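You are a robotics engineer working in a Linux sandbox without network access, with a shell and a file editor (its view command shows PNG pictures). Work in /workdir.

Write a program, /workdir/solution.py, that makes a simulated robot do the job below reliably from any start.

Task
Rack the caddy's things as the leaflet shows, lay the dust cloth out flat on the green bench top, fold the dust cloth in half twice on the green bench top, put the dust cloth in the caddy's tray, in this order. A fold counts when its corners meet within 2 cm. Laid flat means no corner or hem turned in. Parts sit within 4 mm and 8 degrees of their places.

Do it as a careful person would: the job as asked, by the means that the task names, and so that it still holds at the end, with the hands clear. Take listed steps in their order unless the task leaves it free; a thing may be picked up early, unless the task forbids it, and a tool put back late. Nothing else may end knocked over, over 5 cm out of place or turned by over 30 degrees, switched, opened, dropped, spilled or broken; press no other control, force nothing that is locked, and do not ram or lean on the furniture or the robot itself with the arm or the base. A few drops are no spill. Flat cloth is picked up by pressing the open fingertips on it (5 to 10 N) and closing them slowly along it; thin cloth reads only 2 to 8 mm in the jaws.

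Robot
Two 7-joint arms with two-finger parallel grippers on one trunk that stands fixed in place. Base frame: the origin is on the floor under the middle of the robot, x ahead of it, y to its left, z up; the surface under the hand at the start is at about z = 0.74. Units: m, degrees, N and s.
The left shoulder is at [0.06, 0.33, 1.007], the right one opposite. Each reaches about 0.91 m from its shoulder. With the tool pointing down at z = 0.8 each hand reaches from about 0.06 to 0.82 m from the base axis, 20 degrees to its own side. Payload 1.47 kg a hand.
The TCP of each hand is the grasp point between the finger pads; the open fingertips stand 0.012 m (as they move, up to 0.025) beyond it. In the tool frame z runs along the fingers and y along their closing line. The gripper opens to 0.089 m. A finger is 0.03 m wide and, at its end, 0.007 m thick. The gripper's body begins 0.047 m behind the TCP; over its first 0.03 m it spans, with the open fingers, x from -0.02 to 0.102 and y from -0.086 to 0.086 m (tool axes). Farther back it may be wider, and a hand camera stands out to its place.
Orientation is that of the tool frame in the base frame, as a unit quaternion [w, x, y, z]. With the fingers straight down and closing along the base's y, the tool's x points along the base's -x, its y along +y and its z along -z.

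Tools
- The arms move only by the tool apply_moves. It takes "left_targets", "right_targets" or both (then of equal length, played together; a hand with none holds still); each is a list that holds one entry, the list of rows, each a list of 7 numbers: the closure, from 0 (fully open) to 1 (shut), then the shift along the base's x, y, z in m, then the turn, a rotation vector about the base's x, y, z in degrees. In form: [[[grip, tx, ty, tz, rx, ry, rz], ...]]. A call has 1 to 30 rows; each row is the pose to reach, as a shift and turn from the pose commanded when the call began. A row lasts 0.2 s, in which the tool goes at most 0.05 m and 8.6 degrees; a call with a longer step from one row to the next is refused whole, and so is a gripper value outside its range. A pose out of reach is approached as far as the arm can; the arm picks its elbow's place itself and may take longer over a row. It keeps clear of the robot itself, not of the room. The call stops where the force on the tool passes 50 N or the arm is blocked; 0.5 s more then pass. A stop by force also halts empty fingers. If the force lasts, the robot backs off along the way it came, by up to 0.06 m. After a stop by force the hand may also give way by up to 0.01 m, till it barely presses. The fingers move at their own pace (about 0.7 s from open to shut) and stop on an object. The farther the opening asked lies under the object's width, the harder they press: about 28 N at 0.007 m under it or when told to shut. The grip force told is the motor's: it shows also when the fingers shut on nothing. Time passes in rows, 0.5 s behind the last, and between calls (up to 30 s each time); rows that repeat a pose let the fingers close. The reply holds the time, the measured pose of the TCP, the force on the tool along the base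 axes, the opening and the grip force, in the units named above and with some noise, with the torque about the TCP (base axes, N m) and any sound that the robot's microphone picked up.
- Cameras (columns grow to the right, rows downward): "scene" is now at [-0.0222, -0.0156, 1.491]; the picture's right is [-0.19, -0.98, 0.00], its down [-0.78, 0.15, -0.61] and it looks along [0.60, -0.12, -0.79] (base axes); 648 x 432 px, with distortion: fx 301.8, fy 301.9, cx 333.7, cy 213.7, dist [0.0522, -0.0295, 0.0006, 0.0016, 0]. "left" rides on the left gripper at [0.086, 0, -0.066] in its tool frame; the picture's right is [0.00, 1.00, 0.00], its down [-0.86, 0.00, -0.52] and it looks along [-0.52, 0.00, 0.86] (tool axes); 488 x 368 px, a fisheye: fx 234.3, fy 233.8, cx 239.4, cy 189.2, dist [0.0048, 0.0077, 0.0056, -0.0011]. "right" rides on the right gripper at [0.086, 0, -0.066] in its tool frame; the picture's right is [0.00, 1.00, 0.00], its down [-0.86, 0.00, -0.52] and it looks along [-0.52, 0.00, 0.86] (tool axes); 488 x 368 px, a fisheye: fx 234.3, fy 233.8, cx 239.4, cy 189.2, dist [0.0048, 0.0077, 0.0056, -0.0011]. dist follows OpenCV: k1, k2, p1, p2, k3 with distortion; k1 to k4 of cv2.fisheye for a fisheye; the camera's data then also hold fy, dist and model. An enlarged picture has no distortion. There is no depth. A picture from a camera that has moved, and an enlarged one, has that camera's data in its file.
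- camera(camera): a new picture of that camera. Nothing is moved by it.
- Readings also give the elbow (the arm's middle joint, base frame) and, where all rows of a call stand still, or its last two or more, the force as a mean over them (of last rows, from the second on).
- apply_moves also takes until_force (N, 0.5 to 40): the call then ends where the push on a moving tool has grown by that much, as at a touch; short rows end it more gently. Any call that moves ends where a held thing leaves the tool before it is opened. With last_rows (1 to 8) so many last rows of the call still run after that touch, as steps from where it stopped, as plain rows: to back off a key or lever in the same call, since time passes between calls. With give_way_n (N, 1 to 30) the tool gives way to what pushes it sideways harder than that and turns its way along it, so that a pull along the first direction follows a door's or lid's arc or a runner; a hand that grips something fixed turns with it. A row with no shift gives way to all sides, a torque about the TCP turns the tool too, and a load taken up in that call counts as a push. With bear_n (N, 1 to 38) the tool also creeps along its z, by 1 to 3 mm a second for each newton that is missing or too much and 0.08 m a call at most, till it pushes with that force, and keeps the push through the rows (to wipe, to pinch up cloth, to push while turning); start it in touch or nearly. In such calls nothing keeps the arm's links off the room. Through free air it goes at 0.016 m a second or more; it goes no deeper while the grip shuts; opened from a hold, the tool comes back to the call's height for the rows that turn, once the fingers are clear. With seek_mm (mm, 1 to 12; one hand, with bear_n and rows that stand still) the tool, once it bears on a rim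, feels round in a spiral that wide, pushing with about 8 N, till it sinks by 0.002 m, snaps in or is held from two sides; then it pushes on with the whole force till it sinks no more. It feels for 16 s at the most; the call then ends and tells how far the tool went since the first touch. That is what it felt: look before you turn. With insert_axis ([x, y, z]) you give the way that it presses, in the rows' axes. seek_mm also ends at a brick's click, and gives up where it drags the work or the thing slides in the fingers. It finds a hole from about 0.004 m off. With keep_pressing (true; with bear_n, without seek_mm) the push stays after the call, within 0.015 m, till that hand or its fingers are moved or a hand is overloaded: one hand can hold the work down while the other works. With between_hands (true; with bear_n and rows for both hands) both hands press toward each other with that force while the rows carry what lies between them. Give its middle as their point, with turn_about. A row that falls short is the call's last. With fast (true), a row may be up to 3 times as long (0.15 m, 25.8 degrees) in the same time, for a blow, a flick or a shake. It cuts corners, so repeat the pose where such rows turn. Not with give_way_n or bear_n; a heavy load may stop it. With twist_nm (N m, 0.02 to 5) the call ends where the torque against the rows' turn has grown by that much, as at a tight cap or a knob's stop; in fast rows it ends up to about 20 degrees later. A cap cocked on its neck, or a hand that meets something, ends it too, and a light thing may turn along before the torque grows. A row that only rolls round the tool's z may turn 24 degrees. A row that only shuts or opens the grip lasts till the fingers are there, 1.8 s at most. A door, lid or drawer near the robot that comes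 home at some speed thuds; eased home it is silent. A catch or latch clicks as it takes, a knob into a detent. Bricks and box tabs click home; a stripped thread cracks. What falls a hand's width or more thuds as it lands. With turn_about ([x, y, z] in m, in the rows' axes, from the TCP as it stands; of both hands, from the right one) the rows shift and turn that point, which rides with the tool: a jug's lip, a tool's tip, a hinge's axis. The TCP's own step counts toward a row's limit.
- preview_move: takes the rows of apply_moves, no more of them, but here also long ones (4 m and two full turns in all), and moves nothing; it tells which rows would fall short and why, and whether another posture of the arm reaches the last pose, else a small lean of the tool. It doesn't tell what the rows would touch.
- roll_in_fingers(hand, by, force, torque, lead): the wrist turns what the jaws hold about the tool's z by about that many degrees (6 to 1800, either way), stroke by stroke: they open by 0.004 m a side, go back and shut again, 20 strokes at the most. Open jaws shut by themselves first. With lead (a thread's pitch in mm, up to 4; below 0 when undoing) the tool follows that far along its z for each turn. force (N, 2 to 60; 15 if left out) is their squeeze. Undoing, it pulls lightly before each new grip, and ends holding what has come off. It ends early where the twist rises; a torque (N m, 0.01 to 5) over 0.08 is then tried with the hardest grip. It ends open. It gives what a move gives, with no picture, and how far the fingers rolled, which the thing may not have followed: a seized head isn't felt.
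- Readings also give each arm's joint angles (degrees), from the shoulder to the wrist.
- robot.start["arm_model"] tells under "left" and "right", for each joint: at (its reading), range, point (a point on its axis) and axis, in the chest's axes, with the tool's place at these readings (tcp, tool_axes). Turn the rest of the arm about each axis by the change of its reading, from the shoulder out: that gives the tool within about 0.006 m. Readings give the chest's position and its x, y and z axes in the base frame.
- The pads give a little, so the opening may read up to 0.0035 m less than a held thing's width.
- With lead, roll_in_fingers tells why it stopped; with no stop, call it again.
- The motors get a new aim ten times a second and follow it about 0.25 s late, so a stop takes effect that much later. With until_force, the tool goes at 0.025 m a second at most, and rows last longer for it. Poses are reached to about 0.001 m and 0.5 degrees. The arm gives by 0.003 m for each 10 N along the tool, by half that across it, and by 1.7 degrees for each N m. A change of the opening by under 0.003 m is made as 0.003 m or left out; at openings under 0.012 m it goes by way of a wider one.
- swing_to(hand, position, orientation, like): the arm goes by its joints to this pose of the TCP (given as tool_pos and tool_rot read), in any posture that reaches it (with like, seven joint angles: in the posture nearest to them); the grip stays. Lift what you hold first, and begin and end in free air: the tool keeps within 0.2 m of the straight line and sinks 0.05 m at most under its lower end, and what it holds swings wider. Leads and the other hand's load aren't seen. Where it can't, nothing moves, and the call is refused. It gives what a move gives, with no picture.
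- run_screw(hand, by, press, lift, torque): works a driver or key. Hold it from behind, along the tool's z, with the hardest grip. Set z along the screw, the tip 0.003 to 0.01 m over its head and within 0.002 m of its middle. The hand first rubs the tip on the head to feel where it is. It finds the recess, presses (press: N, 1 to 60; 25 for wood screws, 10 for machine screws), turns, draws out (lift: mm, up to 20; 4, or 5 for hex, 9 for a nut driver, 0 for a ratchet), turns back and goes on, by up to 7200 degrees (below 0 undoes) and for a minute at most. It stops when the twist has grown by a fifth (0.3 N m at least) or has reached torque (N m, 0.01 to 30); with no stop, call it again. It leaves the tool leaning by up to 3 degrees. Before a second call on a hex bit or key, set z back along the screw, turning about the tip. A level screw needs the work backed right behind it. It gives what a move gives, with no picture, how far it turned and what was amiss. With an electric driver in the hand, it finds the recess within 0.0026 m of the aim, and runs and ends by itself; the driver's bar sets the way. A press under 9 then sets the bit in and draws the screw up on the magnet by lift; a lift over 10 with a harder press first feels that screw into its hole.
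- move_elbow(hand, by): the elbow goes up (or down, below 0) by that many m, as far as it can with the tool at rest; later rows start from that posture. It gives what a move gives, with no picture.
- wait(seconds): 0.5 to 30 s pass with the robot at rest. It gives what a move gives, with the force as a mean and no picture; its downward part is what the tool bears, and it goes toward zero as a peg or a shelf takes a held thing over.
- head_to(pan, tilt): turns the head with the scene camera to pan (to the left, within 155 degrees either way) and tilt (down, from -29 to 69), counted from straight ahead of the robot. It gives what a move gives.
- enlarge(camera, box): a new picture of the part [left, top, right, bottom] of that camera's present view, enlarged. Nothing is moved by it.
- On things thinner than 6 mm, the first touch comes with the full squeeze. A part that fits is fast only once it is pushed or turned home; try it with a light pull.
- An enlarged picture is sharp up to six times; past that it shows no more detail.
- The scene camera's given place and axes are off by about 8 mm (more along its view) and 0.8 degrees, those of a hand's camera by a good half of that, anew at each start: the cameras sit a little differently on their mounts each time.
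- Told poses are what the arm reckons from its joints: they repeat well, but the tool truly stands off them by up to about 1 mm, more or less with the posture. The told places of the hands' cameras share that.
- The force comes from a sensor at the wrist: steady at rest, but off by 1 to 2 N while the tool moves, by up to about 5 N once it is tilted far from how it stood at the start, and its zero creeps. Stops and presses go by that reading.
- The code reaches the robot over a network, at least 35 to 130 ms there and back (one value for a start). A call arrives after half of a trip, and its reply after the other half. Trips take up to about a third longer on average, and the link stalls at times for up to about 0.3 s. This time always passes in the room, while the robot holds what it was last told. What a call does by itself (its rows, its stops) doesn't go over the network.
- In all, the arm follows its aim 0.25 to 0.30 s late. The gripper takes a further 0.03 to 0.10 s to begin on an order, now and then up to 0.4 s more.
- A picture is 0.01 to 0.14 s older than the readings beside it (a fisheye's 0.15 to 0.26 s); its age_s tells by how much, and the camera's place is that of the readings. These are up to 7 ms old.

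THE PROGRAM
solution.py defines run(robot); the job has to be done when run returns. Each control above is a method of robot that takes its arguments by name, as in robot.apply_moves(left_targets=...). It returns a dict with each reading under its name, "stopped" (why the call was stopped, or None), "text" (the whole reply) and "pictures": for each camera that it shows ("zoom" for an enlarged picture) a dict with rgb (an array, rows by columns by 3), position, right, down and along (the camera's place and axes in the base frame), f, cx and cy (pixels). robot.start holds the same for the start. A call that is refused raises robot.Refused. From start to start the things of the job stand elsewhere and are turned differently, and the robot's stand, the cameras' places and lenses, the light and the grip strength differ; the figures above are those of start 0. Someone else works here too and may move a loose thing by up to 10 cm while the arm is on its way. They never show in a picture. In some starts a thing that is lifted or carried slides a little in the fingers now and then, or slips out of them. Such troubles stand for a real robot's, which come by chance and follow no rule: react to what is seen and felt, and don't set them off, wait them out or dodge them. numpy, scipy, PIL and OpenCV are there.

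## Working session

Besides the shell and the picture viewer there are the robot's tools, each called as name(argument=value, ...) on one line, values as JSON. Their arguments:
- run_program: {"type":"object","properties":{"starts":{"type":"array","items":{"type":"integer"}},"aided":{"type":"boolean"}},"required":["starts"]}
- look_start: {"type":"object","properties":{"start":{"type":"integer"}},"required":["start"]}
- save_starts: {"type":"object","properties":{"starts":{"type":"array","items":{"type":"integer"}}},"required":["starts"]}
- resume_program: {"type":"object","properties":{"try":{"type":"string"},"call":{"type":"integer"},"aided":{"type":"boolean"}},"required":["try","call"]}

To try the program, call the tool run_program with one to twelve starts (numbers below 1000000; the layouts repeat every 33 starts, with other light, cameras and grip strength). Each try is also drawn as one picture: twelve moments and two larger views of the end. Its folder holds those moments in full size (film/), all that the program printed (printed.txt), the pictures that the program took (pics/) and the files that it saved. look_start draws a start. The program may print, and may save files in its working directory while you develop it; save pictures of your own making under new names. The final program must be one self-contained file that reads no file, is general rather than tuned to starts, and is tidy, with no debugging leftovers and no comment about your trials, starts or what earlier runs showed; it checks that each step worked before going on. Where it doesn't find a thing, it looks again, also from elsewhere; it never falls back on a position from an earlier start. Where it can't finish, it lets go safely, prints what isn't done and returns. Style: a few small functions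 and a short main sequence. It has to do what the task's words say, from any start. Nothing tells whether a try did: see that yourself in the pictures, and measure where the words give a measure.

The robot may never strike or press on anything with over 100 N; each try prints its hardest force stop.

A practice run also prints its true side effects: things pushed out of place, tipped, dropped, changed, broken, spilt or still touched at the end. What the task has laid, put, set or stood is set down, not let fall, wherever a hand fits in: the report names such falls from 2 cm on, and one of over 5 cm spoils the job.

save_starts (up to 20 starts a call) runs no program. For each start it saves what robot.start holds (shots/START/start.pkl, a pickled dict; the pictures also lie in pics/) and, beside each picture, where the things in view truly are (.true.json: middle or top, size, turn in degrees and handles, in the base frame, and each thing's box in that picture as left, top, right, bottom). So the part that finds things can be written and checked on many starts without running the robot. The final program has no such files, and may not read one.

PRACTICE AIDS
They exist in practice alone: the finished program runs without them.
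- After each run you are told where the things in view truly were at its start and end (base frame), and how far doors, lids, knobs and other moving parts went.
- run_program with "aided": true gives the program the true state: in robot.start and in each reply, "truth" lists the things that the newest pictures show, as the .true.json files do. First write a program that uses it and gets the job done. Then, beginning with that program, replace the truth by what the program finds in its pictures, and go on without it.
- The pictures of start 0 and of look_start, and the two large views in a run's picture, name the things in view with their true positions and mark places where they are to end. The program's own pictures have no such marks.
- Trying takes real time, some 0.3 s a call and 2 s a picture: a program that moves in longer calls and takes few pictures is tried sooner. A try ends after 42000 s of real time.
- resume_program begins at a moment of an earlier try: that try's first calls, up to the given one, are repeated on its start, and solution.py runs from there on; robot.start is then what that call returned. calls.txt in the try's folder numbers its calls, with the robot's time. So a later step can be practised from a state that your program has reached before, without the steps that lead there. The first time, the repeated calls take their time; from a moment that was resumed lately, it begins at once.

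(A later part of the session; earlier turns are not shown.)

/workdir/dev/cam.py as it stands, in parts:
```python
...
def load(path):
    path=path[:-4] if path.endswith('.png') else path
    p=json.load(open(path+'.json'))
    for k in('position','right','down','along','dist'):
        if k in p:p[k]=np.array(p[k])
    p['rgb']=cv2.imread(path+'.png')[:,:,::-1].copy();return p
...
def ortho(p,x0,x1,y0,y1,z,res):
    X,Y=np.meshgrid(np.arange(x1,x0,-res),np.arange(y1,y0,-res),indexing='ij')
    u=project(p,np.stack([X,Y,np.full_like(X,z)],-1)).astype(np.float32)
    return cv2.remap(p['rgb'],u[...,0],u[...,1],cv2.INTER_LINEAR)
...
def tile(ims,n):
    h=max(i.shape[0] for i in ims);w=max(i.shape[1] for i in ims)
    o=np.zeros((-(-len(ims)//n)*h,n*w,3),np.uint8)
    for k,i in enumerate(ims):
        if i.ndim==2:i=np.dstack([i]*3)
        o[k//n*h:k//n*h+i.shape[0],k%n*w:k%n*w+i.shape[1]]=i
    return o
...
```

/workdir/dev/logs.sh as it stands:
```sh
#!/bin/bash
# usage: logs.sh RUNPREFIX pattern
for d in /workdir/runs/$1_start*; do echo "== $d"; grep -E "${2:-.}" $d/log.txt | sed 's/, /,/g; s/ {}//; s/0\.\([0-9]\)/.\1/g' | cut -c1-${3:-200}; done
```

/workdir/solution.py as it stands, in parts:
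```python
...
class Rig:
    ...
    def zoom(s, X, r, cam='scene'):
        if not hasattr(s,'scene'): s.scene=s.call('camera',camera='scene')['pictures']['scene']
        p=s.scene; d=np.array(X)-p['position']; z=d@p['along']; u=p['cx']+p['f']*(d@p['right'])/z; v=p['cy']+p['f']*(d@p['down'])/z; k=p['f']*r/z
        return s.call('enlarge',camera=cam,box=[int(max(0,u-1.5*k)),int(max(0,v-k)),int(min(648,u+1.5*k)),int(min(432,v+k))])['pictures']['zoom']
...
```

```bash
cd /workdir && dev/logs.sh 015 '^(lay[2-9]|MISS|ABORT|abort|RESULT|PINCH2|lean|GRIP)' 170
```

```text
== /workdir/runs/015_start1
lay2 cloth [[.746,.165,.744],[.41,.158,.741],[.415,-.181,.741],[.749,-.162,.743]] .75 1.0
RESULT fold1 11 10
lean 0
GRIP classic .0051
RESULT fold2 17 .27 [[3,6,-4],[-4,-1,-3],[-2,6,1],[4,-11,5]]
GRIP open .065 .0035
RESULT carry 58 .29 [[7,28,-4],[-2,22,-4],[-6,-19,2],[1,-30,5]]
GRIP hem .06 .0032
RESULT carry 253 .3 [[1,56,1],[158,-13,21],[-95,-21,-30],[-64,-23,9]]
== /workdir/runs/015_start10
lay2 cloth [[.747,.094,.746],[.413,.105,.741],[.408,-.235,.741],[.724,-.171,.741]] .765 .96
RESULT fold1 71 23
lean 0
GRIP classic .0068
RESULT fold2 230 .31 [[9,40,-8],[-4,19,-7],[22,84,9],[-28,-142,4]]
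== /workdir/runs/015_start12
lay2 cloth [[.739,.089,.745],[.414,.081,.741],[.416,-.258,.741],[.738,-.236,.741]] .76 .98
RESULT fold1 16 25
lean -4
PINCH2 .085 7 3 [.0035,.0045]
RESULT fold2 34 .25 [[12,15,4],[-20,5,-6],[5,-11,-6],[3,-9,6]]
lean -4
PINCH2 .065 7 8 [.0035,.0045]
RESULT carry 94 .22 [[30,49,0],[-36,12,0],[-5,-38,0],[12,-24,0]]
== /workdir/runs/015_start14
lay2 cloth [[.597,.113,.742],[.26,.108,.741],[.269,-.231,.741],[.593,-.178,.741]] .758 .98
RESULT fold1 18 19
lean -4
PINCH2 .085 7 3 [.0036,.0052]
RESULT fold2 14 .25 [[6,1,6],[-4,0,4],[-7,-4,-6],[5,2,-4]]
lean -4
PINCH2 .065 7 8 [.0036,.012]
RESULT carry 118 .23 [[22,14,1],[-28,58,-1],[-13,-22,-1],[19,-50,0]]
== /workdir/runs/015_start15
lay2 cloth [[.795,.081,.743],[.466,.082,.741],[.46,-.257,.741],[.795,-.244,.741]] .76 .99
RESULT fold1 9 11
lean 2
PINCH2 .085 7 3 [.0043,.0043]
RESULT fold2 39 .26 [[16,4,7],[-23,6,-3],[0,-8,-3],[9,-2,-1]]
lean 2
PINCH2 .065 7 8 [.0043,.004]
RESULT carry 52 .26 [[25,16,10],[-27,10,-4],[-11,-18,-4],[15,-8,-4]]
== /workdir/runs/015_start19
lay2 cloth [[.79,.126,.741],[.465,.146,.741],[.459,-.193,.741],[.794,-.184,.741]] .758 .99
RESULT fold1 6 5
GRIP mid .0052
RESULT fold2 16 .26 [[-4,5,1],[2,-2,3],[4,-9,-2],[-2,5,0]]
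== /workdir/runs/015_start20
lay2 cloth [[.699,.183,.741],[.363,.189,.741],[.352,-.151,.741],[.688,-.141,.741]] .75 .99
RESULT fold1 11 12
GRIP mid .0048
RESULT fold2 40 .25 [[-8,-12,0],[9,-13,1],[1,26,0],[0,-3,0]]
== /workdir/runs/015_start21
lay2 cloth [[.798,.146,.741],[.46,.135,.741],[.472,-.205,.741],[.8,-.169,.742]] .754 .99
RESULT fold1 11 10
lean 0
GRIP classic .0093
RESULT fold2 87 .27 [[-14,9,-6],[-20,1,-6],[-9,30,-6],[44,-39,20]]
== /workdir/runs/015_start24
lay2 cloth [[.795,.103,.741],[.459,.079,.741],[.474,-.257,.741],[.807,-.224,.743]] .753 1.0
RESULT fold1 21 19
lean 0
GRIP classic .0043
RESULT fold2 53 .28 [[1,-9,-1],[-4,-28,0],[3,25,-1],[-2,12,1]]
GRIP open .085 .0043
RESULT carry 46 .27 [[10,24,-1],[4,5,1],[4,-22,2],[-17,-7,0]]
GRIP open .04 .0084
RESULT carry 91 .27 [[14,38,-3],[8,20,-1],[-8,-50,4],[-14,-8,-2]]
== /workdir/runs/015_start28
lay2 cloth [[.749,.179,.742],[.413,.187,.741],[.404,-.153,.741],[.739,-.138,.741]] .754 .99
RESULT fold1 12 13
GRIP mid .0068
RESULT fold2 22 .27 [[-14,0,-1],[7,-7,1],[5,-7,-1],[2,13,0]]
== /workdir/runs/015_start5
lay2 cloth [[.692,.181,.75],[.36,.182,.741],[.365,-.091,.743],[.676,-.12,.771]] .771 .9
MISSED ['right'] 0
lay3 cloth [[.691,.15,.744],[.354,.157,.741],[.341,-.083,.76],[.61,-.15,.765]] .773 .79
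lay4 cloth [[.698,-.13,.742],[.702,.175,.761],[.384,.208,.741],[.363,-.13,.741]] .763 .96
RESULT fold1 23 22
== /workdir/runs/015_start6
lay2 cloth [[.697,.194,.743],[.363,.181,.741],[.365,-.157,.741],[.701,-.135,.744]] .752 1.0
RESULT fold1 40 4
lean 0
GRIP classic .01
RESULT fold2 192 .31 [[-7,36,-1],[-11,34,0],[4,62,-1],[14,-130,1]]
```

```bash
cd /workdir
for s in 6 10 21 1 5 24 14 12 15 19 20 28; do echo -n "$s: "; stat -c '%y' runs/015_start$s/solution.py runs/015_start$s/log.txt | cut -c12-19 | tr '\n' ' '; echo; done
python3 - <<'E'
import sys,glob
sys.path.insert(0,'dev')
from cam import *
ims=[]
for s in (1,24,21,6,10):
    fs=sorted(glob.glob(f'runs/015_start{s}/pics/*zoom.png'))[1:6]
    for k,f in enumerate(fs):
        p=load(f)
        if k in(0,1,4):
            x0={1:.4,24:.45,21:.45,6:.35,10:.4}[s];y={1:0,24:-.08,21:-.02,6:.02,10:-.06}[s]
            i=ortho(p,x0-.02,x0+(.38 if k==0 else .28),y-.22,y+.22,.745,.0012 if k==0 else .001)
        else: i=cv2.resize(p['rgb'],(440,int(440*p['rgb'].shape[0]/p['rgb'].shape[1])),interpolation=cv2.INTER_AREA)
        ims.append(cv2.resize(i,None,fx=.8,fy=.8,interpolation=cv2.INTER_AREA))
cv2.imwrite('/tmp/a.png',tile(ims,5)[:,:,::-1])
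E
```

```text
6: 02:47:44 03:02:42 
10: 02:47:44 03:02:00 
21: 02:47:11 03:01:34 
1: 02:47:11 03:08:08 
5: 02:47:40 03:08:15 
24: 02:47:43 03:07:34 
14: 02:47:42 03:07:57 
12: 02:47:10 03:09:34 
15: 02:47:09 03:08:12 
19: 02:47:11 03:05:45 
20: 02:47:11 03:03:02 
28: 02:47:44 03:03:17 
```

View /tmp/a.png

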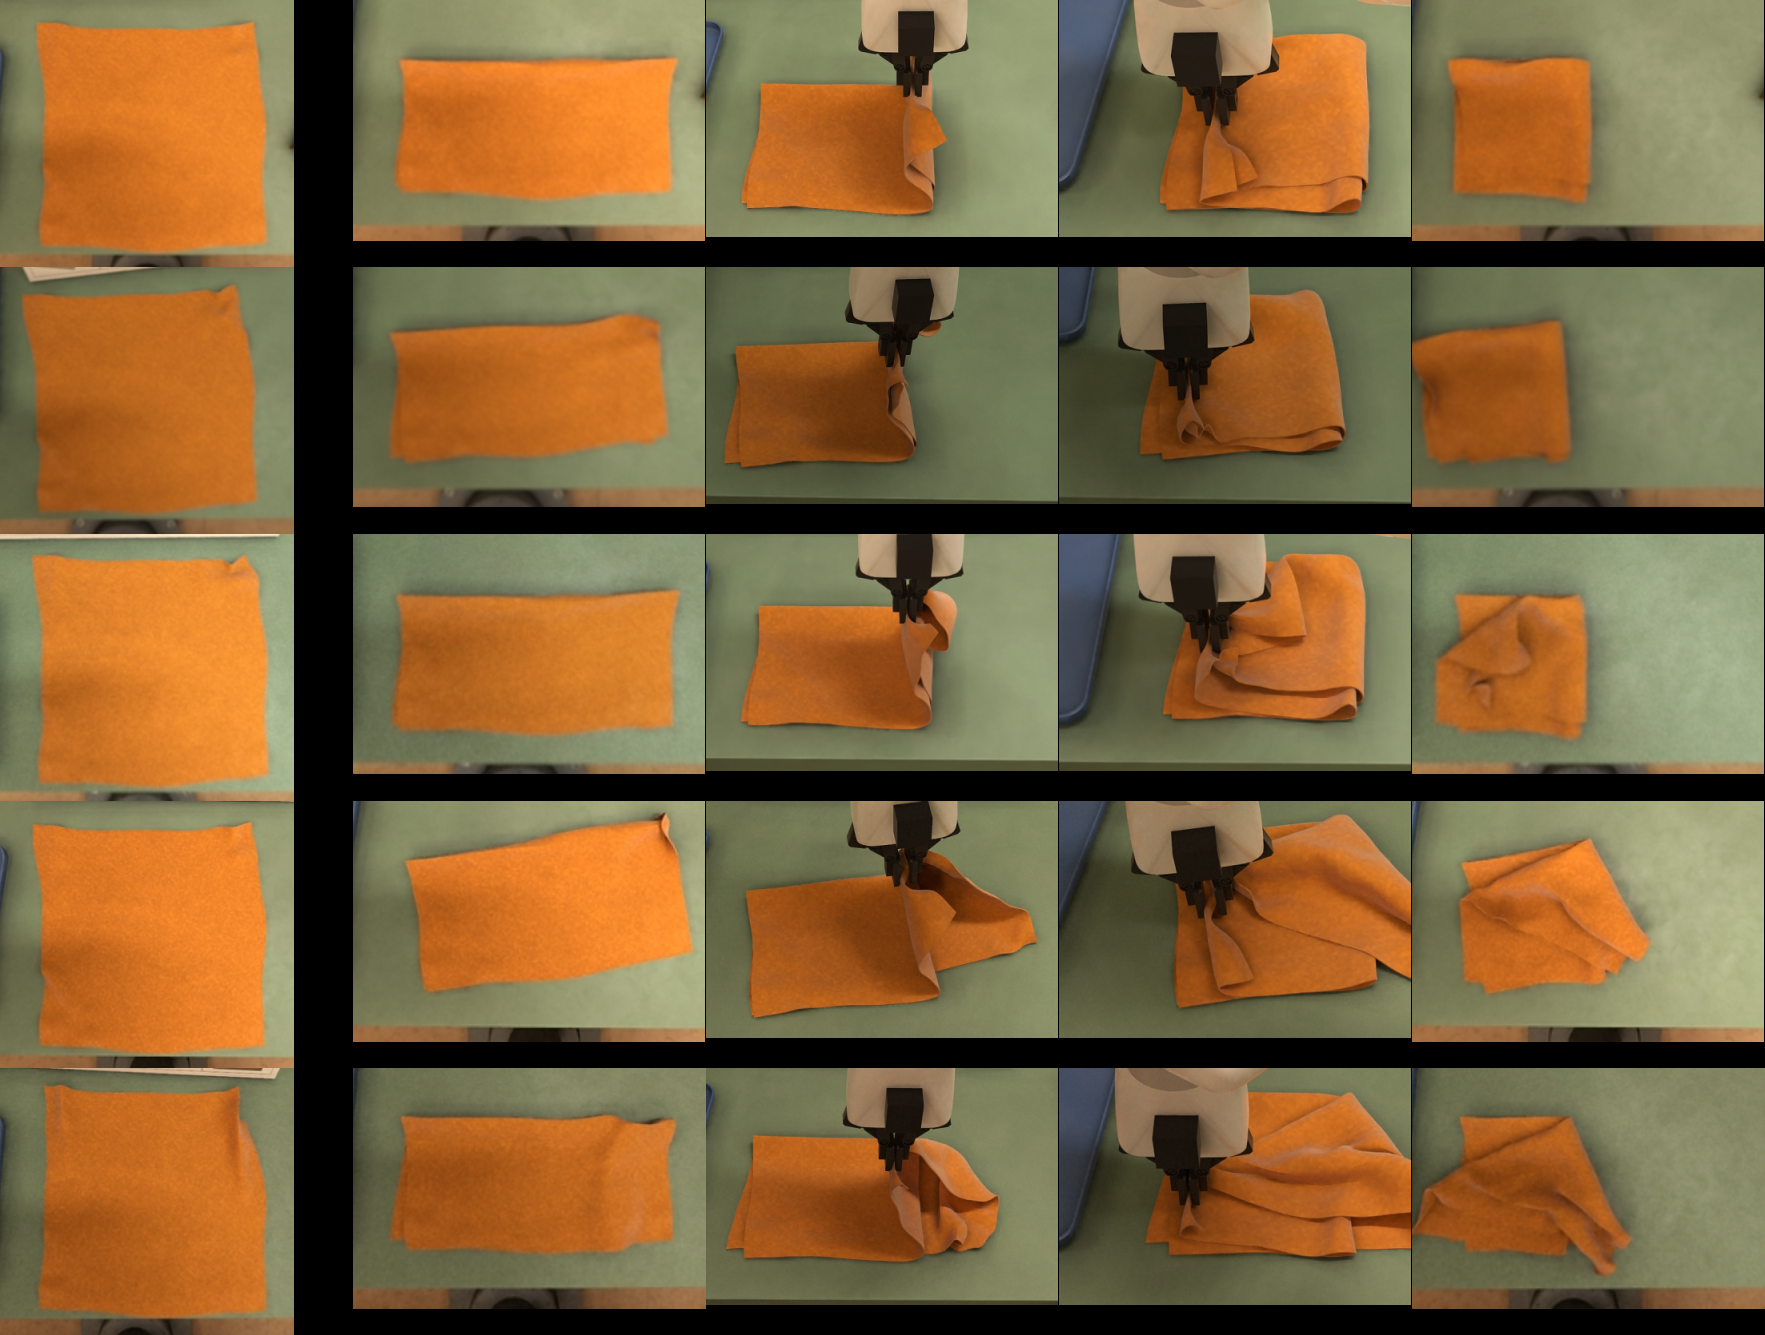

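```bash
cd /workdir; ls; ls dev; cat dev/lib0.py
```

```text
dev
pics
runs
shots
solution.py
start0
cam.py
cl0.py
cl1.py
cl2.py
cl3.py
cl4.py
fake.py
kin.py
lib0.py
logs.sh
maps.py
sheet.py
show.py
x.sh
import numpy as np
import cv2
from scipy.spatial.transform import Rotation as Rot

SHOULDER = {"left": np.array([0.06, 0.33]), "right": np.array([0.06, -0.33])}
SIDE = {"left": 1, "right": -1}
OPEN = 0.089

def unit(deg):
    return np.array([np.cos(np.radians(deg)), np.sin(np.radians(deg))])
def heading(v):
    return np.degrees(np.arctan2(v[1], v[0]))
def wrap(a, about=0.0, period=360.0):
    return (a - about + period / 2) % period - period / 2 + about
def pose(xy, z, yaw, lean=(0, 0), width=OPEN):
    return np.array([xy[0], xy[1], z, yaw, lean[0], lean[1], width], float)
def rotation(p):
    return Rot.from_rotvec([p[5], -p[4], 0], degrees=True) * Rot.from_euler("xz", [180, p[3]], degrees=True)
def P(p, **k):
    q=np.array(p,float)
    for n,v in k.items():
        if n=='xy': q[:2]=v
        elif n=='dxy': q[:2]+=v
        elif n=='lean': q[4:6]=v
        elif n[0]=='d': q[dict(x=0,y=1,z=2,yaw=3,w=6)[n[1:]]]+=v
        else: q[dict(x=0,y=1,z=2,yaw=3,w=6)[n]]=v
    return q

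class Abort(Exception): pass
class Rig:
    def __init__(s, robot):
        s.robot = robot; s.now = dict(robot.start); s.width = {h: s.now[h+'_gripper_width'] if s.now.get(h+'_grip_force',0)<5 else 0 for h in SIDE} if 'left_gripper_width' in s.now else None
        if s.width is None:
            s.call('wait',seconds=0.5); s.width = {h: s.now[h+'_gripper_width'] if s.now.get(h+'_grip_force',0)<5 else 0 for h in SIDE}
    def call(s, name, **k):
        r = getattr(s.robot, name)(**k); s.now.update(r); return r
    def at(s, h):
        w, x, y, z = s.now[h + "_tool_rot"]; R = Rot.from_quat([x, y, z, w]); p = np.array(s.now[h + "_tool_pos"])
        f = R.apply([0, 0, 1]); n = np.hypot(f[0], f[1]) + 1e-9
        lean = f[:2] / n * np.degrees(np.arctan2(n, -f[2]))
        side = (Rot.from_rotvec([-lean[1], lean[0], 0], degrees=True) * R).apply([1, 0, 0])
        return pose(p, p[2], wrap(heading(side), heading(p[:2] - SHOULDER[h])), lean, s.width[h])
    def move(s, step=0.04, turn=7.5, gstep=1.0, hold=0, opts={}, **paths):
        hands = list(paths); start = np.array([s.at(h) for h in hands])
        keys = np.stack([np.atleast_2d(paths[h]) for h in hands], 1)
        rows = []; a = start
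        for b in keys:
            d = b - a
            n = max(1, int(np.ceil(max(np.linalg.norm(d[:, :3], axis=1).max() / step, np.linalg.norm(d[:, 3:6], axis=1).max() / turn, np.abs(d[:,6]).max()/gstep))))
            rows += [a + d * (i + 1) / n for i in range(n)]; a = b
        rows += [a] * hold
        while rows:
            n = 30 if len(rows)<=30 and np.abs(np.array(rows)[:,:,3]-start[:,3]).max()<160 else 20
            part, rows = rows[:n], rows[n:]
            t = {}
            for k, h in enumerate(hands):
                R0 = rotation(start[k]).inv()
                t[h + "_targets"] = [[[float(np.clip(1 - p[k][6] / OPEN, 0, 1)), *map(float, p[k][:3] - start[k][:3]), *map(float, (rotation(p[k]) * R0).as_rotvec(degrees=True))] for p in part]]
                s.width[h] = part[-1][k][6]
            r = s.call("apply_moves", **t, **opts)
            if r["stopped"]:
                print('stopped:',r['stopped'][:90])
                if 'left the tool' in r['stopped'] and not opts:
                    i=int(r['stopped'].split('row ')[1].split()[0]); rest=np.array((part+rows)[min(i,len(part)-1):])
                    return s.move(step=step*1.02,turn=turn*1.02,**{h:rest[:,k] for k,h in enumerate(hands)})
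                if not opts: raise Abort(r['stopped'])
                return r["stopped"]
            start = part[-1]
    def swing(s, h, p):
        x, y, z, w = rotation(p).as_quat(); az = heading(p[:2] - SHOULDER[h])
        like = [-SIDE[h] * az, 10, 0, 100, 0, 70, SIDE[h] * wrap(p[3] - az)]
        return s.call("swing_to", hand=h, position=[float(v) for v in p[:3]], orientation=[float(v) for v in (w, x, y, z)], like=[float(v) for v in like])
    def park(s,h):
        s.swing(h,pose((0.22,0.68*SIDE[h]),1.08,65*SIDE[h]))
    def log(s, tag='', hands=('left','right')):
        print(f"{tag} t={s.now['t']}", *[f"{h[0]}:{np.round(s.at(h)[:3],4).tolist()} {np.round(s.at(h)[3:6]).tolist()} F{s.now[h+'_contact_force']} w{s.now[h+'_gripper_width']} g{s.now[h+'_grip_force']}" for h in hands], s.now.get('sound',''))
    def zoom(s, X, r, cam='scene'):
        if not hasattr(s,'scene'): s.scene=s.call('camera',camera='scene')['pictures']['scene']
        p=s.scene; d=np.array(X)-p['position']; z=d@p['along']; u=p['cx']+p['f']*(d@p['right'])/z; v=p['cy']+p['f']*(d@p['down'])/z; k=p['f']*r/z
        return s.call('enlarge',camera=cam,box=[int(max(0,u-1.5*k)),int(max(0,v-k)),int(min(648,u+1.5*k)),int(min(432,v+k))])['pictures']['zoom']
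    def thing(s,n): 
        return next((t for t in s.now.get('truth',[]) if t['name']==n),None)
    def cloth(s,tag=''):
        t=s.thing('dust cloth')
        if t: print(tag,'cloth',t['own_corners'],t['top_z'],t['lies_open'],{k:v for k,v in t.items() if k not in('name','centre','corners','top_z','own_corners','lies_open','box')}); return np.array(t['own_corners'])

def slack(h, p):
    """How much farther the wrist could stretch from the shoulder at this pose."""
    axis = rotation(p).apply([0, 0, 1]); d = p[:3] - 0.247 * axis - np.r_[SHOULDER[h], 1.007]
    along = d @ axis
    return 0.635 - np.hypot(along, np.sqrt(d @ d - along ** 2) - 0.076)
def leaned(h, p, way=None):
    way = unit(heading(p[:2] - SHOULDER[h]) if way is None else way)
    for a in range(0, 62, 2):
        q = P(p, lean=p[4:6] + a * way)
        if slack(h, q) > 0: break
    return q
```

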